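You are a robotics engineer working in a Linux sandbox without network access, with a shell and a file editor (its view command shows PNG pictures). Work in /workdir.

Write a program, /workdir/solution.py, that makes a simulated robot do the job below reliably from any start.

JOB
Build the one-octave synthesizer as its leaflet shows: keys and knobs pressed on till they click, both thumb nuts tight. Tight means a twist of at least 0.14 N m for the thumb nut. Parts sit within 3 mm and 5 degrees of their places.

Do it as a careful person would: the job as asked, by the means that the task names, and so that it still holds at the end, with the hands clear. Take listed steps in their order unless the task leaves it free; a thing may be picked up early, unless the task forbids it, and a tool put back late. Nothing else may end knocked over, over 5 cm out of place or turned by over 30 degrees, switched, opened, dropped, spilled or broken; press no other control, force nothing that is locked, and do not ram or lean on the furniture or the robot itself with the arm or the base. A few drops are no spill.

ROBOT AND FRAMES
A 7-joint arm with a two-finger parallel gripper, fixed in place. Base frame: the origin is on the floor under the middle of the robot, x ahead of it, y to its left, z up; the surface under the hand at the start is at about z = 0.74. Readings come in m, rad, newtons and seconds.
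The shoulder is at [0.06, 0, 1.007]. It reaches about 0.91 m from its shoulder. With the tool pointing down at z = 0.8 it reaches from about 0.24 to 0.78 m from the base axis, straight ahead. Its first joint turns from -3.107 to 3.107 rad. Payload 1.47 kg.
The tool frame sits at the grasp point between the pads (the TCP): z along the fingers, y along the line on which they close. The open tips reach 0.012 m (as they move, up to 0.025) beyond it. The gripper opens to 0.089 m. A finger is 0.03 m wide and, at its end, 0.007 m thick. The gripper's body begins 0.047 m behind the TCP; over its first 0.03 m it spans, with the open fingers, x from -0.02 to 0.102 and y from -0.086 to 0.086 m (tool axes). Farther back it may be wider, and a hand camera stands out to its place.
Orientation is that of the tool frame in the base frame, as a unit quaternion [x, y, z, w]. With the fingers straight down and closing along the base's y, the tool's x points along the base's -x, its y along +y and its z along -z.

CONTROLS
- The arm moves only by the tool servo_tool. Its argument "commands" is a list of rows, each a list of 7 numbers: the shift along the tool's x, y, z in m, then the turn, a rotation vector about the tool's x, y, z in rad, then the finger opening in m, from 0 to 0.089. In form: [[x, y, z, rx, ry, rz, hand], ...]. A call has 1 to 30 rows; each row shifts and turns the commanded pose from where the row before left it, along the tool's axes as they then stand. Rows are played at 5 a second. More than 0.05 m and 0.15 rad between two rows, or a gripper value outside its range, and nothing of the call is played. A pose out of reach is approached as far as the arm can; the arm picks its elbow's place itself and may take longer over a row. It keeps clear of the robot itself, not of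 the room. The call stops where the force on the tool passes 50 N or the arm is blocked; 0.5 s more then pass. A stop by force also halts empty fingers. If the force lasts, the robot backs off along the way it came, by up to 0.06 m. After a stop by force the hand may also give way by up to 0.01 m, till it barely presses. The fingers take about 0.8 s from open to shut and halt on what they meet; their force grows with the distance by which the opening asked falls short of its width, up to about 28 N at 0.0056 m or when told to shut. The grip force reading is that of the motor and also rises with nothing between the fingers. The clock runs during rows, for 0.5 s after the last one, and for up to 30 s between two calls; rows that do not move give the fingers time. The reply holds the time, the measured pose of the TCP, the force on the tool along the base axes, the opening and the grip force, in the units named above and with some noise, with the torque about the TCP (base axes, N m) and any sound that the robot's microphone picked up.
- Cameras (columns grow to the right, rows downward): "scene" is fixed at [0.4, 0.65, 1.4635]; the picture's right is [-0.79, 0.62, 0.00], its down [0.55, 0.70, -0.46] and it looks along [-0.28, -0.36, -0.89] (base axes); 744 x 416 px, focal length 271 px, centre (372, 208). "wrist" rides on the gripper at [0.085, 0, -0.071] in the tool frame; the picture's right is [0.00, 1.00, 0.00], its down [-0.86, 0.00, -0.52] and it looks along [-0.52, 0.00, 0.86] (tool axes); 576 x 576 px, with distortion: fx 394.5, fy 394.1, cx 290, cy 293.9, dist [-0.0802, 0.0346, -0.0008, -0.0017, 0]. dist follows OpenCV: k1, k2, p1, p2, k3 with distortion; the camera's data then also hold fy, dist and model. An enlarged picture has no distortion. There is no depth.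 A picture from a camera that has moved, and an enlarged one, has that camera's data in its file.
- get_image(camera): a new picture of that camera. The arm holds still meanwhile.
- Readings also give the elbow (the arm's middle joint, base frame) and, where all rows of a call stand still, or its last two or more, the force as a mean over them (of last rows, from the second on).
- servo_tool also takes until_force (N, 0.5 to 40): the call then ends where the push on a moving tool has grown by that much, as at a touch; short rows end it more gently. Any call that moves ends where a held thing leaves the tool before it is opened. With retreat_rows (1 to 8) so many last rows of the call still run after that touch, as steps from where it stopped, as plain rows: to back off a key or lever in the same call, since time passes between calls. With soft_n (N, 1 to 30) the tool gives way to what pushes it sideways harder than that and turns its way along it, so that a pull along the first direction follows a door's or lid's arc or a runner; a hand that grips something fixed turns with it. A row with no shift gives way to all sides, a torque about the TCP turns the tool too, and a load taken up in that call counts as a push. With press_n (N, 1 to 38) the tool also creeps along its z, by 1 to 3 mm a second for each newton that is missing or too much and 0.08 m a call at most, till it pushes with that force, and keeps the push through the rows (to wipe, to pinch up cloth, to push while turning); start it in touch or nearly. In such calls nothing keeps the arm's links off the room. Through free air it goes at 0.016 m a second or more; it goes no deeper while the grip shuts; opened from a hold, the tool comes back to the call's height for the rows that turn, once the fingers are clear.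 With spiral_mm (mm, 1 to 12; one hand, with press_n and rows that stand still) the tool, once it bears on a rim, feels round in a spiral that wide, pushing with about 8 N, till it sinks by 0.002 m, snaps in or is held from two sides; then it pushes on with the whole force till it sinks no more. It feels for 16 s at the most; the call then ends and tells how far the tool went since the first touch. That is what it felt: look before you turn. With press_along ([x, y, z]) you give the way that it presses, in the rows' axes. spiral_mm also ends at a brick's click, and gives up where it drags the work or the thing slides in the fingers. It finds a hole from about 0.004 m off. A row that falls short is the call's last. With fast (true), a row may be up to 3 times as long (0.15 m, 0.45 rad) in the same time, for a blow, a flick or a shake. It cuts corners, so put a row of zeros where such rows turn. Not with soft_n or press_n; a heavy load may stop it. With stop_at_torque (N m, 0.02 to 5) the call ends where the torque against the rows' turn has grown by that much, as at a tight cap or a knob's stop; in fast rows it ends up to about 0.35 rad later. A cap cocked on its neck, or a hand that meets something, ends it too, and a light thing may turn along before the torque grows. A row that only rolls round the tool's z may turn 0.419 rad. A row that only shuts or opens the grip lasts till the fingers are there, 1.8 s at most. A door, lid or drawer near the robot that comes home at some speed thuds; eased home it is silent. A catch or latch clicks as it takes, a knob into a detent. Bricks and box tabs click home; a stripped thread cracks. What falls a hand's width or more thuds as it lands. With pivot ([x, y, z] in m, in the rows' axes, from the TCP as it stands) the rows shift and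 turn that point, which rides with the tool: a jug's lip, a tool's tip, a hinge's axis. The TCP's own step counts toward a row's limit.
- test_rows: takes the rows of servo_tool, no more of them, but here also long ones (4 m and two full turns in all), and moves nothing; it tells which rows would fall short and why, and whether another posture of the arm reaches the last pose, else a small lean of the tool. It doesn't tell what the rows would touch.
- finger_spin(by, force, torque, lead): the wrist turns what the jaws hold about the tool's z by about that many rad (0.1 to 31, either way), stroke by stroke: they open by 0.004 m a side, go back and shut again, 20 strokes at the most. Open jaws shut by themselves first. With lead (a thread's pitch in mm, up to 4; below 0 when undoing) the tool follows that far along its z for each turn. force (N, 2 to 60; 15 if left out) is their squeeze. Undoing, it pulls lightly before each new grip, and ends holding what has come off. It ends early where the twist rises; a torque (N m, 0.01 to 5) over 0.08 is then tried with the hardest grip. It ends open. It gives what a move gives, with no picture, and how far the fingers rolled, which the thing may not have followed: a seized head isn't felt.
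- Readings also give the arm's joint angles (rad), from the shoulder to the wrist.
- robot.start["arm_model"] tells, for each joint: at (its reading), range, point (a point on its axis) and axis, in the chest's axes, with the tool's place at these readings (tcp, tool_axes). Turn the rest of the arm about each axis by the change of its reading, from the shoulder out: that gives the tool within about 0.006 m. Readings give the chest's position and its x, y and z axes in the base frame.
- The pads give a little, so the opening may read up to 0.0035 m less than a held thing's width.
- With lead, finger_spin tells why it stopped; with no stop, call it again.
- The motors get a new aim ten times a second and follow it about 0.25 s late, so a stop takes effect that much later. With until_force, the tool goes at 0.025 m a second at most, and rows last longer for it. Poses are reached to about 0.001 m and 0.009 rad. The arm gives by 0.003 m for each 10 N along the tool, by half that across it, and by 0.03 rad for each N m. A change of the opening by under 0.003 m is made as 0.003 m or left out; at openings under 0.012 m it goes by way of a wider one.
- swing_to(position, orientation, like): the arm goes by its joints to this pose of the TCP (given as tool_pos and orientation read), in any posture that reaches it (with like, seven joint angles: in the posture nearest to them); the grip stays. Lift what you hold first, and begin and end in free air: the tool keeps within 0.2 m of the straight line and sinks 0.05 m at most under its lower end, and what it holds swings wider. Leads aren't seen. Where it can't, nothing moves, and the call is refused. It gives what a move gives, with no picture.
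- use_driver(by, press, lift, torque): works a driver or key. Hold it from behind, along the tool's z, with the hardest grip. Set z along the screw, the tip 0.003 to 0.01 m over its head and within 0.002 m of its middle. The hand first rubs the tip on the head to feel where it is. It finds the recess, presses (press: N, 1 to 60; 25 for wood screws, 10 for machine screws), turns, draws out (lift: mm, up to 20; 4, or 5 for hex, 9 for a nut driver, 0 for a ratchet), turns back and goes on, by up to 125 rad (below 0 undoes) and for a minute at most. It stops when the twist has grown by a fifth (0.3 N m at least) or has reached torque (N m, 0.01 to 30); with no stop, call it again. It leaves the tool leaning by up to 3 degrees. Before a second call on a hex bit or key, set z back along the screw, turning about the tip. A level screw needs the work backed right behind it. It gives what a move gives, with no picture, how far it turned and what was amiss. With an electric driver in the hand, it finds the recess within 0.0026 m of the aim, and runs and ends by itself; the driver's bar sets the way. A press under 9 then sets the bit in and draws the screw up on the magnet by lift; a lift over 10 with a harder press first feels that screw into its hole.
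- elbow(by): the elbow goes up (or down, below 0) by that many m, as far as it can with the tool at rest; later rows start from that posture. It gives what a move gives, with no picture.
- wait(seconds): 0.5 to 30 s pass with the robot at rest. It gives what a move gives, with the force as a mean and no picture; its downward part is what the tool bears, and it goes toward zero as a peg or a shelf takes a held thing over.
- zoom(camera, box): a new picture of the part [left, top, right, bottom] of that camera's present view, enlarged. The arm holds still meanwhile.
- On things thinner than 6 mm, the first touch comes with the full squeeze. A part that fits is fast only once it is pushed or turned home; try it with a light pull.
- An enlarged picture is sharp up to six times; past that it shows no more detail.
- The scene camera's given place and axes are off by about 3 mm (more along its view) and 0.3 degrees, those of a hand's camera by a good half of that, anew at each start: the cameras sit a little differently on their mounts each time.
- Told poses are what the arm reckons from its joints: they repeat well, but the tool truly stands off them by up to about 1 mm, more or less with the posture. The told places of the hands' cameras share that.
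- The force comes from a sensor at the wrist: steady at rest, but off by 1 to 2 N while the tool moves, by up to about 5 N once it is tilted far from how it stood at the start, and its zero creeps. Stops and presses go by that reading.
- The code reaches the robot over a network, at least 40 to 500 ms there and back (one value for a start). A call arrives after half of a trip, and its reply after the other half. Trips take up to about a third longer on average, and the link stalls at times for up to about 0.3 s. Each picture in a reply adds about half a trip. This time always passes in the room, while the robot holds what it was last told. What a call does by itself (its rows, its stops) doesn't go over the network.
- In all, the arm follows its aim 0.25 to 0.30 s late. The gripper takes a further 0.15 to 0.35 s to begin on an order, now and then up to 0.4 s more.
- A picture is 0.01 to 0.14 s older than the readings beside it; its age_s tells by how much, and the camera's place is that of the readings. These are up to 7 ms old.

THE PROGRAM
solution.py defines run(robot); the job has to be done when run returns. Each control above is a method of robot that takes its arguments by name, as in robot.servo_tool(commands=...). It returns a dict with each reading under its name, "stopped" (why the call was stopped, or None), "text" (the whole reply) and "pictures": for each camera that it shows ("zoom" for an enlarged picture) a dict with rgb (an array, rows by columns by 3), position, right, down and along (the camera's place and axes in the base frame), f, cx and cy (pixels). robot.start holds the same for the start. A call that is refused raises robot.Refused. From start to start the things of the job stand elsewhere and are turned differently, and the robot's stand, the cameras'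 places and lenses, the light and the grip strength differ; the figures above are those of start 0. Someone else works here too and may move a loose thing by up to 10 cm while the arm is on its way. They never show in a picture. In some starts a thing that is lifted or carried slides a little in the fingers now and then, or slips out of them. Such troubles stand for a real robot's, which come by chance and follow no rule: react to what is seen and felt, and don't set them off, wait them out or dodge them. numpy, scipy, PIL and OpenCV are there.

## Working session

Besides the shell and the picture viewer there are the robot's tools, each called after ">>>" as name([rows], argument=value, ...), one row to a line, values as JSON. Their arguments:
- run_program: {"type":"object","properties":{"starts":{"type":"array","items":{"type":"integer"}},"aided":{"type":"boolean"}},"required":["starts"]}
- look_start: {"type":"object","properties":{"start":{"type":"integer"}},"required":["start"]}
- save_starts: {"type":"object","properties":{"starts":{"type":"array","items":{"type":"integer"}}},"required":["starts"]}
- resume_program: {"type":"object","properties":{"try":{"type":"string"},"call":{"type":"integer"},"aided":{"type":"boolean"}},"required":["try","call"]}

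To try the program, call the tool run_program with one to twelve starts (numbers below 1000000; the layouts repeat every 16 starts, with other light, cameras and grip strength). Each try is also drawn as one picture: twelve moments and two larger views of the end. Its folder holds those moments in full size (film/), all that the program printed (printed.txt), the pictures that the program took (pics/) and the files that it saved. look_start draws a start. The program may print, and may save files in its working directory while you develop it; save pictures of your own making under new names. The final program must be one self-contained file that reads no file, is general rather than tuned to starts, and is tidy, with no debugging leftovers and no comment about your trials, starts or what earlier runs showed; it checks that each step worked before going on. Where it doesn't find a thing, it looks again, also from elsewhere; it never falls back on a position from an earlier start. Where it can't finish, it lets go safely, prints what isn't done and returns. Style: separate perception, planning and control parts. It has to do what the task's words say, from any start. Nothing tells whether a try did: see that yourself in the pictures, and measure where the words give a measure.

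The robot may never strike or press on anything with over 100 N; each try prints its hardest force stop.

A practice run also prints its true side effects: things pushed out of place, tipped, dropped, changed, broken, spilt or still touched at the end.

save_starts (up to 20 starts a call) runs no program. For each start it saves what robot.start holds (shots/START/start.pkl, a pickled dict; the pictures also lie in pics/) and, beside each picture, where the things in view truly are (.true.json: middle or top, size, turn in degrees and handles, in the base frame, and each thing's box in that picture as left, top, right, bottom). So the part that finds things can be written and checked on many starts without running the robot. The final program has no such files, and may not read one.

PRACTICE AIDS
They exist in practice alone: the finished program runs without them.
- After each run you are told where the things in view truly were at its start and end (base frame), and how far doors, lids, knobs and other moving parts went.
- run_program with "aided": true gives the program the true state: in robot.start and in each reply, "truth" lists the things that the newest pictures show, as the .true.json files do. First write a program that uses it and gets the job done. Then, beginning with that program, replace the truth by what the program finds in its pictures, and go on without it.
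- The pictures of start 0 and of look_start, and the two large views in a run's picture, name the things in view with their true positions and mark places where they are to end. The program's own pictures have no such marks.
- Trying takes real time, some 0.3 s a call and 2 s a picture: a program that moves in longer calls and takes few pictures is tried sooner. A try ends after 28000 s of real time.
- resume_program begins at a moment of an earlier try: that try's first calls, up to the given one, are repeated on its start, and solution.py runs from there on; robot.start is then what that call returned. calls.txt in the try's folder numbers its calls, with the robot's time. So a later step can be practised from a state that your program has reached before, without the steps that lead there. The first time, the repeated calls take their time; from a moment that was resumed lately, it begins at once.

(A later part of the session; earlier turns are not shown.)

```bash
cd /workdir && cat src/c_view.py src/d_find.py
```

```text
# ======================================================================================================
# Perception
# ======================================================================================================

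class View:
    """A picture with its camera. `mount` corrects the camera's told place, in the camera's own axes."""

    def __init__(self, picture, mount, hand=None):
        self.rgb = picture["rgb"]
        self.hand = hand
        self.size = np.array(self.rgb.shape[1::-1])
        axes = np.array([picture["right"], picture["down"], picture["along"]]).T
        self.told = shift(*picture["position"])
        self.told[:3, :3] = Rotation.from_matrix(axes).as_matrix()
        self.pose = self.told @ mount
        self.focal = np.array([picture["f"], picture.get("fy", picture["f"])])
        self.middle = np.array([picture["cx"], picture["cy"]])
        self.distortion = np.array(picture.get("dist", np.zeros(5)), float)

    @property
    def eye(self):
        return self.pose[:3, 3]

    def project(self, points):
        local = (np.asarray(points) - self.eye) @ self.pose[:3, :3]
        depth = np.maximum(local[..., 2], 0.005)
        x, y = local[..., 0] / depth, local[..., 1] / depth
        k1, k2, p1, p2, _ = self.distortion
        square = np.minimum(x * x + y * y, 2.0)
        gain = 1 + k1 * square + k2 * square ** 2
        return np.stack([x * gain + 2 * p1 * x * y + p2 * (square + 2 * x * x),
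                         y * gain + 2 * p2 * x * y + p1 * (square + 2 * y * y)], -1) * self.focal + self.middle

    def shows(self, points, border=2):
        pixels = self.project(points)
        return ((pixels > border) & (pixels < self.size - 1 - border)).all(-1)

    def locate(self, pixels, z):
        """The points at height z that these pixels show."""
        matrix = np.array([[self.focal[0], 0, self.middle[0]], [0, self.focal[1], self.middle[1]], [0, 0, 1]])
        flat = cv2.undistortPoints(np.array(pixels, float).reshape(-1, 1, 2), matrix, self.distortion)[:, 0]
        rays = np.c_[flat, np.ones(len(flat))] @ self.pose[:3, :3].T
        return self.eye + rays * (z - self.eye[2]) / np.minimum(rays[:, 2:], -1e-3)

    def silhouette(self, things):
        mask = np.zeros(self.rgb.shape[:2], np.uint8)
        for thing in things:
            for solid in thing.shape.solids:
                corners = transform(thing.pose, solid.corners)
                if ((corners - self.eye) @ self.pose[:3, 2] > 0.01).all():
                    cv2.fillConvexPoly(mask, cv2.convexHull(np.int32(self.project(corners) * 16)), 1, shift=4)
        return mask > 0

    @cached_property
    def smooth(self):
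        return cv2.GaussianBlur(self.rgb.astype(np.float32), (0, 0), 0.8)

    @cached_property
    def tint(self):
        """How much greener and how much warmer than the table each pixel is, whatever the light on it."""
        red, green, blue = cv2.GaussianBlur(np.log(np.float32(self.rgb) + 4), (0, 0), 1.0).transpose(2, 0, 1)
        tint = np.dstack([2 * green - red - blue, red - blue])
        greenish = (np.abs(tint[..., 0] - 0.35) < 0.2) & (np.abs(tint[..., 1] + 0.15) < 0.3)
        return tint - (np.median(tint[greenish], axis=0) if greenish.mean() > 0.03 else (0.32, -0.14))

    @cached_property
    def bare(self):
        """The pixels that have the colour of the table."""
        return np.linalg.norm(self.tint / (0.13, 0.33), axis=2) < 1

    @cached_property
    def clear(self):
        """The pixels that the hand leaves free."""
        return ~grow(self.silhouette([self.hand] if self.hand else []), 5)


def grow(mask, pixels):
    kernel = cv2.getStructuringElement(cv2.MORPH_ELLIPSE, (2 * pixels + 1, 2 * pixels + 1))
    return cv2.dilate(np.uint8(mask), kernel) > 0


def shrink(mask, pixels):
    return ~grow(~mask, pixels)


class Edges:
    """The edges of a thing that a view should show, each with the picture's contrast across it."""

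    def __init__(self, view, thing, others, span):
        shape = thing.shape
        sight = unit(transform(inverse(thing.pose), view.eye) - shape.points)
        facing_a, facing_b = (sight * shape.face_a).sum(1), (sight * shape.face_b).sum(1)
        outline = facing_a * facing_b < 0
        index = np.nonzero(outline | ((facing_a > 0) & ~shape.rounded))[0]
        points = transform(thing.pose, shape.points[index])
        pixels = view.project(points)
        seen = view.shows(points, 4)
        seen[seen] = view.clear[tuple(np.int32(pixels[seen]).T[::-1])]
        for blocker in (thing, *others):
            into = inverse(blocker.pose)
            for solid in blocker.shape.solids:
                seen[seen] = ~solid.hides(transform(into, points[seen]), transform(into, view.eye))
        index = index[seen]
        self.own, self.points, self.pixels = shape.points[index], points[seen], pixels[seen]
        self.outline = outline[index] | ((shape.face_a * shape.face_b).sum(1)[index] > 0.999)
        along = unit(view.project(transform(thing.pose, self.own + 0.1 * MM * shape.tangents[index])) - self.pixels)
        self.across = along[:, ::-1] * (-1, 1)
        self.rate = np.stack([((view.project(self.points + 0.1 * MM * axis) - self.pixels) * self.across).sum(1)
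                              for axis in np.eye(3)], 1) / (0.1 * MM)
        self.offsets = np.arange(-span, span + 0.25, 0.5)
        self.contrast = self._contrast(view, along) if len(index) else np.zeros((0, len(self.offsets)))

    def _contrast(self, view, along):
        steps = np.r_[self.offsets[0] - 0.5, self.offsets, self.offsets[-1] + 0.5]
        line = self.pixels[:, None] + steps[:, None] * self.across[:, None]
        colours = np.mean([cv2.remap(view.smooth, np.float32(line + side * along[:, None]), None, cv2.INTER_LINEAR,
                                     borderMode=cv2.BORDER_REPLICATE) for side in (-1.5, 0, 1.5)], axis=0)
        return np.linalg.norm(colours[:, 2:] - colours[:, :-2], axis=2)

    def sensitivity(self, frame):
        """By how many pixels each edge moves for a shift along, or a turn about, each axis of the frame."""
        axes = frame[:3, :3]
        return np.c_[self.rate @ axes, np.cross(self.points - frame[:3, 3], self.rate) @ axes]

    def ridges(self):
        """The strength, 0 to 1, of the contrast wherever it peaks."""
        peaks = self.contrast >= ndimage.maximum_filter1d(self.contrast, 5, axis=1)
        peaks[:, [0, -1]] = False
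        return peaks * self.contrast ** 2 / (self.contrast ** 2 + 5.0 ** 2)

    def nearest(self, tolerance):
        """The offset and the strength of the best contrast peak near each edge."""
        ridges = self.ridges()
        merit = ridges * np.sqrt(self.contrast) * np.exp(-0.5 * (self.offsets / tolerance) ** 2)
        rows, best = np.arange(len(merit)), np.clip(merit.argmax(1), 1, len(self.offsets) - 2)
        left, top, right = (self.contrast[rows, best + i] for i in (-1, 0, 1))
        between = np.clip(0.5 * (left - right) / np.minimum(left - 2 * top + right, -1e-6), -1, 1)
        offset = self.offsets[best] + 0.5 * between
        return offset, ridges[rows, best] / (1 + (offset / tolerance) ** 2) ** 2


@dataclass
class Fit:
    thing: Thing
    support: float  # the share of its edges that the picture confirms


def best_twist(view, thing, frame, reach, others):
    """Searches the whole reach, along the three freest axes, for the twist that puts most edges on contrast."""
    leverage = Edges(view, thing, others, 1).sensitivity(frame)
    if len(leverage) < 6:
        return np.zeros(6)
    extent = np.percentile(np.abs(leverage), 90, axis=0) * reach
    edges = Edges(view, thing, others, int(min(np.linalg.norm(extent) + 4, 120)))
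    counts = np.where(extent >= np.sort(extent)[-3], np.clip(np.ceil(extent / 1.5), 0, 14), 0).astype(int)
    grid = np.stack(np.meshgrid(*[np.arange(-n, n + 1) / max(n, 1) for n in counts]), -1).reshape(-1, 6)
    blur = max(1.2, 0.6 * (extent / np.maximum(counts, 1))[counts > 0].max(initial=0))
    some = slice(None, None, 1 + len(leverage) // 200)
    merit = np.minimum(1, 5 * blur * ndimage.gaussian_filter1d(edges.ridges()[some], 2 * blur, axis=1))
    merit *= np.where(edges.outline[some], 1, 0.5)[:, None]
    columns = np.float32(grid * reach) @ np.float32(2 * leverage[some].T) + len(edges.offsets) / 2
    columns = np.clip(np.int32(columns), 0, len(edges.offsets) - 1)
    score = merit[np.arange(len(merit)), columns].mean(1) - 0.02 * (grid ** 2).sum(1)
    return grid[score.argmax()] * reach


def fit(view, thing, frame, reach, others=()):
    """Moves the thing onto its edges in the picture, by about `reach` at most along and about the frame's axes."""
    reach = np.asarray(reach, float)
    twist = best_twist(view, thing, frame, reach, others)

    def moved():
        return thing.at(frame @ nudge(twist) @ inverse(frame) @ thing.pose)

    for tolerance in (3.0, 2.0, 1.2, 1.2):
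        edges = Edges(view, moved(), others, 6)
        if edges.outline.sum() < 6:
            return Fit(thing, 0.0)
        offset, weight = edges.nearest(tolerance)
        rates = edges.sensitivity(shift(*frame[:3, :3] @ twist[:3]) @ frame) * reach
        trust = weight * min(1, 100 / len(weight))
        share = np.divide(twist, reach, out=np.zeros(6), where=reach > 0)
        twist = twist + reach * np.linalg.solve(rates.T @ (rates * trust[:, None]) + 4 * np.eye(6),
                                                rates.T @ (trust * offset) - 4 * share)
    return Fit(moved(), float(np.mean(weight > 0.2)))


def fit_on_table(view, thing, distance, angle, others=()):
    angle = 0 if thing.kind in ROUND and thing.upright else angle
    return fit(view, thing, shift(*thing.centre), [distance, distance, 0, 0, 0, angle], others)


class Table:
    """A map of the table top within the arm's reach, made from pictures from above."""

    CELL = 0.005
    SIZE = 440

    def __init__(self, views):
        points = self.points(np.indices((self.SIZE, self.SIZE)).transpose(2, 1, 0))
        seen, bare = np.zeros((2, self.SIZE, self.SIZE), bool)
        for view in views:
            pixels = np.float32(view.project(points))
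            seen |= cv2.remap(np.uint8(view.clear), pixels, None, cv2.INTER_NEAREST) > 0
            bare |= cv2.remap(np.uint8(view.clear & view.bare), pixels, None, cv2.INTER_NEAREST) > 0
        bare = largest_region(grow(shrink(bare, 2), 2))
        self.outline = cv2.convexHull(cv2.findNonZero(np.uint8(bare)))[:, 0]
        self.top = cv2.fillConvexPoly(np.zeros(bare.shape, np.uint8), self.outline, 1) > 0
        self.covered = self.top & seen & ~bare
        self.room = ndimage.distance_transform_edt(self.top & seen) * self.CELL

    def points(self, cells):
        flat = (np.asarray(cells) - self.SIZE / 2) * self.CELL
        return np.concatenate([flat, np.full_like(flat[..., :1], TABLE_Z)], -1)

    def cells(self, points):
        return np.clip(np.int32(np.round(np.asarray(points)[..., :2] / self.CELL + self.SIZE / 2)), 0, self.SIZE - 1)

    def margin(self, points):
        """How far the points are inside the table's edge."""
        return self.room[tuple(self.cells(points).T[::-1])]

    def mask(self, view):
        """The pixels of a view that look at the table."""
        corners = self.points(self.outline)
        rim = np.linspace(corners, np.roll(corners, -1, 0), 20, axis=1).reshape(-1, 3)
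        return cv2.fillPoly(np.zeros(view.rgb.shape[:2], np.uint8), [np.int32(view.project(rim))], 1) > 0

    def find_leaflet(self, case):
        """The room that the leaflet takes up: it leans back from the front edge of the largest covered patch."""
        covered = np.uint8(self.covered)
        cv2.fillConvexPoly(covered, cv2.convexHull(self.cells(case.corners)), 0)
        patch = largest_region(grow(shrink(covered > 0, 6), 6))
        if patch.sum() * self.CELL ** 2 < 0.015:
            return None
        inside = self.points(cv2.findNonZero(np.uint8(patch))[:, 0])
        corners = self.points(cv2.approxPolyDP(cv2.convexHull(self.cells(inside)), 1.5, True)[:, 0])
        sides = np.roll(corners, -1, 0) - corners
        front = np.argmax(np.cross(UP, sides) @ unit(inside.mean(0) - case.centre))
        frame = shift(*corners[front]) @ turn(z=heading(sides[front]))
        x, y, _ = transform(inverse(frame), inside).T / MM
        left, right, foot = x[y < 50].min() - 10, x[y < 50].max() + 10, y.min() - 3
        wedge = Solid(rectangle(left, right, foot, 300), rectangle(left, right, foot + LEAFLET_LEAN * 420, 300), 0, 420)
        return Thing("leaflet", Shape([wedge], spacing=12), frame)


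# Colours as View.tint measures them.
TINTS = {"grey": (-0.27, 0.08), "thumb nut": (0.05, 0.7), "red knob": (-1.0, 1.0), "yellow knob": (0.45, 1.25),
         "green knob": (0.8, -0.12), "blue knob": (-0.35, -0.75)}
DISCS = [Shape([cylinder(0, 0, radius, -0.1, 0)]) for radius in (3.5, 8)]


def largest_region(mask):
    labels, count = ndimage.label(mask)
    return labels == 1 + np.bincount(labels.ravel(), minlength=2)[1:].argmax() if count else mask


def match_silhouette(view, evidence, pixel, span, thing):
    """Slides the thing's silhouette over the half-size evidence round a pixel; gives the best gain and pose."""
    anchor = view.project(thing.centre)
    outlines = [(view.project(transform(thing.pose, solid.corners)) - anchor) / 2 for solid in thing.shape.solids[:5]]
    radius = int(np.abs(np.vstack(outlines)).max()) + 1
    template = np.zeros((2 * radius + 1,) * 2, np.uint8)
    for outline in outlines:
        cv2.fillConvexPoly(template, cv2.convexHull(np.int32((outline + radius) * 16)), 1, shift=4)
    window = cv2.getRectSubPix(evidence, (2 * (radius + span) + 1,) * 2, tuple(map(float, pixel // 2 + 1)))
    _, gain, _, place = cv2.minMaxLoc(cv2.matchTemplate(window, np.float32(template), cv2.TM_CCORR))
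    centre = view.locate(2 * (pixel // 2 + place - span) + 0.5, thing.centre[2])[0]
    return 4 * gain, thing.at(shift(*centre - thing.centre) @ thing.pose)


def guesses(view, evidence, blob, models):
    """The models, in the poses in which their silhouettes cover most of a blob; the best first."""
    pixels = np.argwhere(blob)[:, ::-1]
    pixel = np.int32(pixels.mean(0))
    span = int(np.abs(pixels - pixel).max() / 2) + 2
    x, y, _ = view.locate(pixel, TABLE_Z + 0.01)[0]
    half = np.pad(cv2.resize(np.float32(evidence), None, fx=0.5, fy=0.5, interpolation=cv2.INTER_AREA), 1)
    found = []
    for model in models:
        if view.silhouette([lying(model, x, y)]).sum() < 3 * len(pixels):
            yaws = [0] if model.kind in ROUND and model.upright else np.arange(0, 360, 7.5) * DEG
            tried = [match_silhouette(view, half, pixel, span, lying(model, x, y, yaw)) for yaw in yaws]
            gains = np.array([gain for gain, _ in tried])
            found += [tried[i] for i in np.nonzero(gains >= ndimage.maximum_filter1d(gains, 7, mode="wrap"))[0]]
    found.sort(key=lambda item: -item[0])
    return [thing for gain, thing in found[:12] if gain > 0.7 * found[0][0] and colour_fits(view, thing)]


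def has_hole(view, thing):
    """Tells whether the middle of the thing's top is darker than the rest of it."""
    top = thing.pose @ shift(z=thing.shape.high[2])
    core, face = (view.smooth[view.silhouette([Thing("disc", disc, top)]), 0] for disc in DISCS)
    return len(core) > 3 and np.percentile(core, 10) < 0.8 * np.median(face)


def colour_fits(view, thing):
    """Tells whether the picture has the thing's colour where the thing should be."""
    inside = shrink(view.silhouette([thing]), 1) & view.clear
    around = grow(inside, 20) & ~grow(inside, 6) & view.bare
    if inside.sum() < 10 or around.sum() < 10:
        return False
    tint = np.median(view.tint[inside], axis=0)
    brightness = np.log(np.percentile(view.smooth[inside].max(1), 70) / np.median(view.smooth[around].max(1)))
    nearest = min(TINTS, key=lambda name: np.linalg.norm(tint - TINTS[name]))
    if nearest in ("thumb nut", "yellow knob") and thing.upright:
        if has_hole(view, thing) or tint[1] < 0.6:
            nearest = "thumb nut"
        elif brightness > 0.3:
            nearest = "yellow knob"
    if thing.kind in ROUND:
        return nearest == thing.kind
    return nearest == "grey" and {"black key": brightness < 0.45, "case": True}.get(thing.kind, brightness > 0)


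def find_things(view, table, known, models):
    """The things like these models that lie on the table in a view from above, apart from the known ones."""
    usable = view.clear & shrink(table.mask(view), 2) & ~grow(view.silhouette(known), 2)
    left, empty = usable & ~view.bare, usable & shrink(view.bare, 1)
    smallest = 0.4 * np.pi * (0.0094 * view.focal[0] / (view.eye[2] - TABLE_Z)) ** 2
    found = []
    while (blob := largest_region(grow(shrink(left, 1), 1))).sum() > smallest:
        best, best_merit = None, 0
        for guess in guesses(view, 1.0 * (grow(blob, 2) & left) - empty, blob, models):
            result = fit_on_table(view, guess, 0.006, 6 * DEG)
            inside = view.silhouette([result.thing])
            cover = (inside & left).sum() - (inside & empty).sum()
            if cover > 0.45 * (inside & usable).sum() and cover * (1 + result.support) > best_merit:
                best, best_merit = result, cover * (1 + result.support)
        inside = view.silhouette([best.thing]) if best else blob
        whole = best and view.shows(best.thing.corners).all() and (inside & usable).sum() > 0.75 * inside.sum()
        if whole and best.support > 0.45:
            found.append(Fit(best.thing, best.support * (inside & usable).sum() / inside.sum()))
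        left &= ~(grow(inside, 3) if (inside & blob).any() else blob)
    return found


def is_gone(view, thing):
    """Tells whether the view shows bare table where the thing should be."""
    inside = shrink(view.silhouette([thing]), 2) & view.clear
    return inside.sum() > 20 and view.bare[inside].mean() > 0.3


def label_darkness(view, key, y):
    """How much print there is on a white key's top, about `y` from its middle; None if that isn't in view."""
    across, along = np.meshgrid(np.arange(-8, 8.1, 0.25), np.arange(-4.5, 4.6, 0.25))
    points = transform(key.pose, np.stack([across, y + along, np.full_like(along, 18)], -1) * MM)
    pixels = np.float32(view.project(points))
    if not view.shows(points).all() or not cv2.remap(np.uint8(view.clear), pixels, None, cv2.INTER_NEAREST).all():
        return None
    patch = cv2.GaussianBlur(cv2.remap(view.smooth, pixels, None, cv2.INTER_LINEAR).mean(2), (0, 0), 2)
    return float(np.percentile(cv2.morphologyEx(patch, cv2.MORPH_BLACKHAT, np.ones((21, 21))), 95))


def calibrate(views, case):
    """Finds how the camera sits on its mount, and the case's pose, from pictures of the case from several sides."""
    matches = []
    for view in views:
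        result = fit(view, case, shift(*case.centre), [0.012, 0.012, 0.005, 0.01, 0.01, 0.03])
        if result.support > 0.5:
            edges = Edges(view, result.thing, (), 6)
            offset, weight = edges.nearest(1.2)
            scale = np.sqrt(weight / weight.sum()) * np.linalg.norm(view.eye - case.centre) / view.focal[0] / MM
            matches.append((view, edges, edges.pixels + offset[:, None] * edges.across, scale))
    if len(matches) < 3:
        return None

    def placed(values):
        return case.pose @ nudge([*values[6:9], 0, 0, values[9]])

    def misfit(values):
        errors = [values / [0.003, 0.003, 0.003, 0.004, 0.004, 0.004, 1, 1, 0.0007, 1] * 0.1]
        for view, edges, targets, scale in matches:
            view.pose = view.told @ nudge(values[:6])
            errors.append(scale * ((view.project(transform(placed(values), edges.own)) - targets) * edges.across).sum(1))
        return np.concatenate(errors)

    values = least_squares(misfit, np.zeros(10), x_scale=MM).x
    return nudge(values[:6]), case.at(placed(values))


class World:
    """What is known to be on the table."""

    def __init__(self, table, case):
        self.table, self.case = table, case
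        self.leaflet = table.find_leaflet(case)
        self.loose = []

    @property
    def fixtures(self):
        return [self.case, self.leaflet] if self.leaflet else [self.case]

    def obstacles(self, without=None):
        return self.fixtures + [thing for thing in self.loose if thing is not without]

    def update(self, views, kinds):
        """Takes in the loose parts that the views show, and forgets those that they show to be gone."""
        models = [model for kind in kinds for model in rests(kind)]
        seen = [result for view in views for result in find_things(view, self.table, self.fixtures, models)]
        seen.sort(key=lambda result: -result.support)
        earlier = [thing for thing in self.loose if not any(is_gone(view, thing) for view in views)]
        self.loose = []
        for thing in [result.thing for result in seen] + earlier:
            core = (thing.points + thing.centre) / 2
            if all(other.distance(core) > 0 for other in self.loose):
                self.loose.append(thing)
```

```bash
cd /workdir && cat src/e_plan.py src/f_control.py
```

```text
# ======================================================================================================
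# Planning
# ======================================================================================================

STAND = Thing("stand", Shape([cylinder(0, 0, 120, 600, 1100)], spacing=25), np.eye(4))
FINGER_HALF_WIDTH = 0.015


class Kinematics:
    """The arm's joints, with the elbow kept straight above the line from the shoulder to the wrist."""

    FREE = [0, 1, 3, 4, 5, 6]

    def __init__(self, start):
        model = start["arm_model"]
        chest = shift(*start["chest position"])
        chest[:3, :3] = np.array(start["chest axes"]).T
        self.zero, self.range = np.array(model["at"]), np.array(model["range"])
        self.pivots, self.axes = transform(chest, model["point"]), unit(np.array(model["axis"]) @ chest[:3, :3].T)
        self.tool = shift(*model["tcp"])
        self.tool[:3, :3] = np.array(model["tool_axes"]).T
        self.tool = chest @ self.tool
        self.shoulder = self.pivots[0]

    def forward(self, joints):
        """The tool's pose, and a point on each joint's axis with that axis."""
        motion, pivots, axes = np.eye(4), [], []
        for pivot, axis, angle in zip(self.pivots, self.axes, joints - self.zero):
            pivots.append(transform(motion, pivot))
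            axes.append(motion[:3, :3] @ axis)
            step = turn(*axis * angle)
            step[:3, 3] = pivot - step[:3, :3] @ pivot
            motion = motion @ step
        return motion @ self.tool, np.array(pivots), np.array(axes)

    def bearing(self, point):
        return heading(point[:2] - self.shoulder[:2])

    def polar(self, radius, bearing, height=0.0):
        return np.r_[self.shoulder[:2] + radius * np.array([np.cos(bearing), np.sin(bearing)]), TABLE_Z + height]

    def radius(self, point):
        return np.linalg.norm(point[:2] - self.shoulder[:2])

    def solve(self, pose):
        """Joint angles for a pose of the tool, well inside their ranges; None if there are none."""
        wrist = transform(pose, (0, 0, -0.247))
        if np.linalg.norm(wrist - self.shoulder) > 0.725:
            return None
        bearing = self.bearing(wrist)
        for twist in (0.0, 1.3, -1.3):
            joints = np.array([bearing, 0.3, 0, 1.5, twist, 1.2, wrap(bearing - heading(pose[:3, 1]) - np.pi / 2)])
            for _ in range(25):
                tool, pivots, axes = self.forward(joints)
                error = difference(tool, pose).reshape(2, 3) @ tool[:3, :3].T * [[1], [0.3]]
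                if np.linalg.norm(error) < 2e-4:
                    joints = wrap(joints)
                    inside = (joints > self.range[:, 0] + 0.12) & (joints < self.range[:, 1] - 0.12)
                    if inside.all() and joints[3] < 2.5 and abs(joints[4]) < 2 and abs(joints[5]) > 0.2:
                        return joints
                    break
                rates = np.c_[np.cross(axes, tool[:3, 3] - pivots), 0.3 * axes][self.FREE]
                step = rates @ np.linalg.solve(rates.T @ rates + 1e-4 * np.eye(6), error.ravel())
                joints[self.FREE] += step / max(1, 2 * np.abs(step).max())
        return None


def clearance(movers, obstacles, far=0.03):
    """The least room, up to `far`, between any of the movers and any of the obstacles."""
    room = far
    for mover in movers:
        points = mover.points
        for obstacle in obstacles:
            if obstacle.distance(points, 2 * far) < 2 * far:
                room = min(room, obstacle.distance(points, far), mover.distance(obstacle.points, far))
    return room


def lowest(things):
    """The height of the things' lowest point above the table."""
    return min(thing.corners[:, 2].min() for thing in things) - TABLE_Z


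def carried(tool, opening, held):
    """The hand at a pose, with what it holds; the pose of `held` is in the tool's frame."""
    return [hand(tool, opening)] + ([held.at(tool @ held.pose)] if held else [])


@dataclass
class Grasp:
    tool: np.ndarray  # the tool's pose in the part's frame
    width: float
    cost: float
    up: np.ndarray = None  # the part's axis that is to point up when it is set down; None to fit it at once
    roll: float = 0.0
    opening: float = 0.0

    def pose(self, thing):
        """The tool's pose at the part. A roll lets the arm reach farther; the fingers undo it as they close."""
        tool = thing.pose @ self.tool
        if not self.roll:
            return tool
        tips = transform(tool, (0, 0, tip_length(self.width)))
        lift = abs(np.sin(self.roll)) * (self.opening / 2 + 0.007)
        return shift(*tips + lift * UP) @ turn(*self.roll * np.cross(UP, tool[:3, 1])) @ shift(*-tips) @ tool


def pinch(thing, tips, **details):
    """The grasp whose finger tips are at this pose, centred on what lies between the pads."""
    x, y, z = transform(inverse(tips), thing.points).T
    between = y[(np.abs(x) < FINGER_HALF_WIDTH) & (z < 0)]
    if len(between) == 0 or np.ptp(between) > 0.078:
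        return []
    width = np.ptp(between)
    tool = tips @ shift(0, between.min() + width / 2, -tip_length(width))
    return [Grasp(inverse(thing.pose) @ tool, width, **details)]


def level_directions(thing):
    """The headings along which the hand can lie with its pads flat on the thing."""
    if thing.kind in ROUND and abs(thing.pose[2, 2]) > 0.9:
        return np.arange(12) * 30 * DEG
    flattest = thing.pose[:3, np.argmin(np.abs(thing.pose[2, :3]) - [0, 0.1, 0])]
    return heading(flattest) + np.arange(4) * 90 * DEG


def fitting_grasps(thing):
    """The grasps with which an upright part can go straight on to the case."""
    fitting = FITTINGS[thing.kind]
    place = thing.pose @ shift(*np.array(fitting.pinch) * MM)
    return [grasp for yaw in fitting.yaws for grasp in pinch(thing, place @ hand_down(yaw * DEG), cost=0)]


def righting_grasps(thing):
    """The grasps with which a quarter turn about the pads' line stands a part upright."""
    up, top = UP, thing.pose[:3, 2]
    level = unit(top * (1, 1, 0))
    grasps = []
    for side, pitch in ((1, -25), (1, -30), (-1, 60), (-1, 55)):
        hold = hand_down(heading(side * level), pitch * DEG)
        height = 0.002 + FINGER_HALF_WIDTH * abs(hold[2, 0])
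        depth = (thing.corners @ level).min() - 0.001 + FINGER_HALF_WIDTH * abs(hold[:3, 0] @ level)
        tips = thing.centre + level * (depth - thing.centre @ level)
        grasps += pinch(thing, shift(*tips[:2], TABLE_Z + height) @ hold, cost=1 + (side < 0) * 0.3, up=up)
    return grasps


def moving_grasps(thing):
    """The grasps with which a part can be carried to another spot on the table, lying as it does."""
    grasps = []
    for yaw in level_directions(thing):
        along = turn(z=yaw)[:3, 0]
        spare = max(0.0, np.ptp(thing.corners @ along) / 2 - FINGER_HALF_WIDTH)
        for offset, pitch in product({0.0, min(spare, 0.06), -min(spare, 0.06)}, (0, 15, -15, 30, 40, 50)):
            hold = hand_down(yaw, pitch * DEG)
            tips = thing.centre + offset * along
            height = 0.002 + FINGER_HALF_WIDTH * abs(hold[2, 0])
            cost = 2 + abs(pitch) / 50 + 5 * abs(offset)
            for grasp in pinch(thing, shift(*tips[:2], TABLE_Z + height) @ hold, cost=cost, up=thing.pose[2, :3]):
                rolls = (0, 10, -10, 18, -18) if thing.kind in WHITE_ORDER and grasp.width < 0.03 else (0,)
                grasps += [replace(grasp, roll=roll * DEG, cost=cost + abs(roll) / 8) for roll in rolls]
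    return grasps


class Planner:
    """Chooses grasps, spots on the table and ways through the air."""

    def __init__(self, kinematics, camera):
        self.kinematics, self.camera = kinematics, camera
        self.failed = []  # poses of the tool that the arm turned out not to reach

    def posture(self, tool, obstacles):
        """Joint angles for a pose, if there are any that keep the forearm off the obstacles."""
        if any(np.less(gap(tool, pose), (0.06, 0.2)).all() for pose in self.failed):
            return None
        joints = self.kinematics.solve(tool)
        return joints if joints is not None and self._arm_is_free(joints, obstacles) else None

    def _arm_is_free(self, joints, obstacles):
        pivots = self.kinematics.forward(joints)[1]
        forearm = np.linspace(pivots[3], pivots[5], 6)
        return forearm[:, 2].min() > TABLE_Z + 0.09 and all(thing.distance(forearm) > 0.07 for thing in obstacles)

    def _awkwardness(self, tool):
        """How far the wrist has to turn for a pose, 0 to 1."""
        return abs(wrap(self.kinematics.bearing(tool[:3, 3]) - heading(tool[:3, 1]) - np.pi / 2)) / np.pi

    def _first_feasible(self, thing, grasps, obstacles, room):
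        for grasp in sorted(grasps, key=lambda g: g.cost + self._awkwardness(thing.pose @ g.tool)):
            for slack in (0.016, 0.009):
                grasp = replace(grasp, opening=min(grasp.width + slack, 0.089))
                tool = grasp.pose(thing)
                movers = [hand(tool, grasp.opening)]
                if lowest(movers) > 0.0005 and clearance(movers, obstacles + [STAND], 0.01) > room:
                    if all(self.posture(shift(z=z) @ tool, obstacles) is not None for z in (0, 0.06)):
                        return grasp
                    break
        return None

    def useful_grasp(self, thing, obstacles, room=0.003):
        """A grasp for fitting an upright part, or for righting one that isn't."""
        grasps = fitting_grasps(thing) if thing.upright else righting_grasps(thing)
        return self._first_feasible(thing, grasps, obstacles, room)

    def moving_grasp(self, thing, obstacles):
        grasps = moving_grasps(thing)
        return (self._first_feasible(thing, grasps, obstacles, 0.003)
                or self._first_feasible(thing, grasps, obstacles, 0.001))

    def next_pick(self, world, kind):
        """The part to take next, and how, in order to get one of this kind fitted."""
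        parts = [thing for thing in world.loose if thing.kind == kind]
        parts.sort(key=lambda thing: (not thing.upright, np.linalg.norm(thing.centre - world.case.centre)))
        for choose in (self.useful_grasp, self.moving_grasp):
            for thing in parts:
                if grasp := choose(thing, world.obstacles(without=thing)):
                    return thing, grasp
        for thing in parts:
            neighbours = [other for other in world.loose if other is not thing]
            for other in sorted(neighbours, key=lambda other: other.distance(thing.points))[:2]:
                if other.distance(thing.points) < 0.04 and (grasp := self.moving_grasp(other, world.obstacles(other))):
                    return other, grasp
        return None, None

    def set_down(self, world, held, up, tool_now):
        """A pose of the tool that lays the held part, with its axis `up` upward, where it is easy to take again."""
        obstacles, reach = world.obstacles(), self.kinematics
        rest = held.at(np.eye(4))
        rest.pose[:3, :3] = Rotation.align_vectors([UP], [up])[0].as_matrix()
        size = np.linalg.norm(held.shape.high - held.shape.low) / 2
        spots = [reach.polar(radius, bearing, 0.01) for radius in np.arange(0.32, 0.65, 0.03)
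                 for bearing in np.arange(-2.2, 2.2, 0.03 / radius)]
        spots = [spot for spot in spots if world.table.margin(spot) > size + 0.03]

        def cost(spot):
            room = min(thing.distance([spot]) for thing in obstacles)
            detour = np.linalg.norm(spot - tool_now[:3, 3]) + 0.5 * np.linalg.norm(spot - world.case.centre)
            return detour + 8 * max(0.0, min(size, 0.06) + 0.025 - room)

        opening = min(np.ptp(held.corners[:, 1]) + 0.012, 0.089)
        for spot in sorted(spots, key=cost)[:120:2]:
            options = []
            for yaw in np.arange(0, 360, 20) * DEG:
                goal = lying(rest, *spot[:2], yaw)
                tool = self._gentlest(goal.pose @ inverse(held.pose), held, opening)
                options.append((self._awkwardness(tool) + 0.2 * gap(tool, tool_now)[1], goal, tool))
            for _, goal, tool in sorted(options, key=lambda option: option[0]):
                if (clearance([goal], obstacles) > 0.012 and clearance([hand(tool, opening)], obstacles) > 0.006
                        and self.posture(tool, obstacles) is not None and self.useful_grasp(goal, obstacles, 0.006)):
                    return goal, tool
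        return None, None

    @staticmethod
    def _gentlest(tool, held, opening):
        """Eases a steep pitch by as much as the part rights by itself, and lets it just clear the table."""
        pitch = np.arctan2(tool[2, 0], -tool[2, 2])
        ease = np.clip(np.clip(pitch, -27 * DEG, 57 * DEG) - pitch, -8 * DEG, 8 * DEG)
        tool = tool @ shift(*held.centre) @ turn(y=ease) @ shift(*-held.centre)
        return shift(z=0.0007 - lowest(carried(tool, opening, held) + [hand(tool, opening - 0.012)])) @ tool

    def viewpoint(self, point, distance, yaw, pitch, obstacles):
        """A pose from which the camera has the point a little above the picture's middle; None if it is blocked."""
        tool = hand_down(yaw, pitch)
        camera = tool @ self.camera
        tool = shift(*point - transform(camera, (0, -0.2 * distance, distance))) @ tool
        free = clearance([hand(tool, 0.089)], obstacles + [STAND], 0.04) > 0.03
        return tool if free and self.posture(tool, obstacles) is not None else None

    def overhead(self, point, distance, obstacles, swivel=0.0):
        """A viewpoint as nearly straight above a point as the arm and the obstacles allow."""
        level = np.arcsin(-self.camera[0, 2])
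        for lean, farther, aside in product((0, 0.15, 0.3, -0.2, 0.45), (1, 1.25), (swivel, 0, 0.6, -0.6)):
            yaw = self.kinematics.bearing(point) + aside
            if (tool := self.viewpoint(point, distance * farther, yaw, level + lean, obstacles)) is not None:
                return tool
        return None

    def route(self, joints, start, goal, opening, held, obstacles):
        """Poses with joint angles between which the arm can swing: above the start, on the way, above the goal."""
        def raised(tool, height):
            return shift(z=max(0.0, height - lowest(carried(tool, opening, held)))) @ tool

        def drawn_in(tool):
            inward = max(0.0, self.kinematics.radius(tool[:3, 3]) - 0.5)
            return shift(*-inward * turn(z=self.kinematics.bearing(tool[:3, 3]))[:3, 0]) @ tool

        for height, detour in product((0.045, 0.07, 0.1, 0.15, 0.22, 0.34), (False, True)):
            first, last = raised(start, height), raised(goal, height)
            poses = [drawn_in(first), drawn_in(last), last] if detour else [last]
            postures = [self.kinematics.solve(pose) for pose in poses]
            if any(posture is None for posture in postures):
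                continue
            lifted = self.kinematics.solve(first)
            begin = lifted if lifted is not None and np.abs(lifted - joints).max() < 1 else joints
            if all(self._swing_is_free(a, b, opening, held, obstacles) for a, b in zip([begin] + postures, postures)):
                return first, list(zip(poses, postures))
        return None, None

    def _swing_is_free(self, start, end, opening, held, obstacles):
        for joints in np.linspace(start, end, 3 + int(np.abs((end - start) * (16, 16, 8, 12, 6, 6, 4)).max())):
            movers = carried(self.kinematics.forward(joints)[0], opening, held)
            if lowest(movers) < 0.03 or clearance(movers, obstacles, 0.02) < 0.015:
                return False
            if not self._arm_is_free(joints, obstacles[:2]):
                return False
        return True


# ======================================================================================================
# Control
# ======================================================================================================

class Setback(Exception):
    """Something didn't go as planned; the step is tried again after a look at `place`."""

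    def __init__(self, reason, place=None):
        super().__init__(reason)
        self.place = place


class Arm:
    """Moves the tool and the fingers, and keeps track of the commanded pose and of what is held."""

    def __init__(self, robot):
        self.robot, self.reading = robot, robot.start
        self.aim, self.opening = self.pose, min(robot.start["width"], 0.089)
        self.camera = inverse(self.pose) @ View(robot.start["pictures"]["wrist"], np.eye(4)).told
        self.mount = np.eye(4)
        self.held = None  # a Thing, with its pose in the tool's frame
        self.clicks = 0

    @property
    def pose(self):
        pose = shift(*self.reading["tool_pos"])
        pose[:3, :3] = Rotation.from_quat(self.reading["orientation"]).as_matrix()
        return pose

    @property
    def joints(self):
        return np.array(self.reading["joint angles"])

    @property
    def width(self):
        return self.reading["width"]

    def _note(self, reading):
        """Takes in a reply; tells whether the call ran to its end."""
        self.reading = reading
        self.clicks += any(sound in str(reading.get("heard")) for sound in ("snap", "click"))
        distance, angle = gap(self.aim, self.pose)
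        if reading["stopped"] or distance > 0.002:
            self.aim = shift(*self.pose[:3, 3] - self.aim[:3, 3]) @ self.aim
        if angle > 0.02:
            self.aim = self.pose
        return not reading["stopped"]

    def _check_hold(self):
        if self.held and self.reading["stopped"]:
            self._note(self.robot.wait(seconds=1.0))
        if self.held and self.width < 0.005:
            kind, self.held = self.held.kind, None
            raise Setback(f"the {kind} slipped out of the fingers", self.pose[:3, 3])

    def _rows(self, start, end, step):
        twist = difference(start, end)
        count = int(max(1, np.ceil(np.linalg.norm(twist[:3]) / step), np.ceil(np.linalg.norm(twist[3:]) / 0.14)))
        twist /= count
        return [[*twist[:3] @ turn(*twist[3:] * i)[:3, :3], *twist[3:], self.opening] for i in range(count)]

    def move(self, *poses, step=0.04, guard=None):
        """Goes straight through the poses; with a guard, only until the push grows by that many newtons."""
        rows = [row for start, end in zip((self.aim, *poses), poses) for row in self._rows(start, end, step)]
        rows.append([0] * 6 + [self.opening])
        options = {"until_force": guard} if guard else {}
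        arrived = True
        for first in range(0, len(rows), 30):
            if arrived:
                for row in rows[first:first + 30]:
                    self.aim = self.aim @ nudge(row[:6])
                arrived = self._note(self.robot.servo_tool(commands=np.array(rows[first:first + 30]).tolist(), **options))
        self._check_hold()
        return arrived

    def rise(self, height):
        return self.move(shift(z=height) @ self.aim)

    def settle(self, pose):
        """Goes to a pose exactly. The arm ignores very small steps, so the last one is made large enough."""
        for _ in range(3):
            if not self.move(shift(z=0.004) @ pose @ turn(z=0.025), pose):
                return False
            if gap(pose, self.pose)[0] < 0.0009:
                break
            self.aim = shift(*self.pose[:3, 3] - self.aim[:3, 3]) @ self.aim
        return True

    def swing(self, pose, joints):
        quaternion = Rotation.from_matrix(pose[:3, :3]).as_quat()
        try:
            reading = self.robot.swing_to(position=pose[:3, 3].tolist(), orientation=quaternion.tolist(),
                                          like=joints.tolist())
        except self.robot.Refused:
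            return False
        self.aim = pose
        arrived = self._note(reading)
        self._check_hold()
        return arrived

    def grip(self, opening):
        if opening != self.opening:
            self.opening = opening
            self._note(self.robot.servo_tool(commands=[[0, 0, 0, 0, 0, 0, float(opening)]]))

    def release(self, slack):
        self.held = None
        self.grip(min(self.width + slack, 0.089))

    def spin(self, torque, pitch):
        """Screws down what is between the fingers; tells whether the twist rose to the torque."""
        self.held = None
        reading = self.robot.finger_spin(by=31, force=15, torque=torque, lead=pitch)
        self._note(reading)
        self.aim, self.opening = self.pose, self.width
        return "torque asked for" in (reading["stopped"] or "")

    def look(self):
        """A picture from the wrist; its `hand` stands where the tool stood when it was taken."""
        view = View(self.robot.get_image(camera="wrist")["pictures"]["wrist"], self.mount)
        view.hand = hand(view.told @ inverse(self.camera), max(self.width, 0.0))
        return view
```

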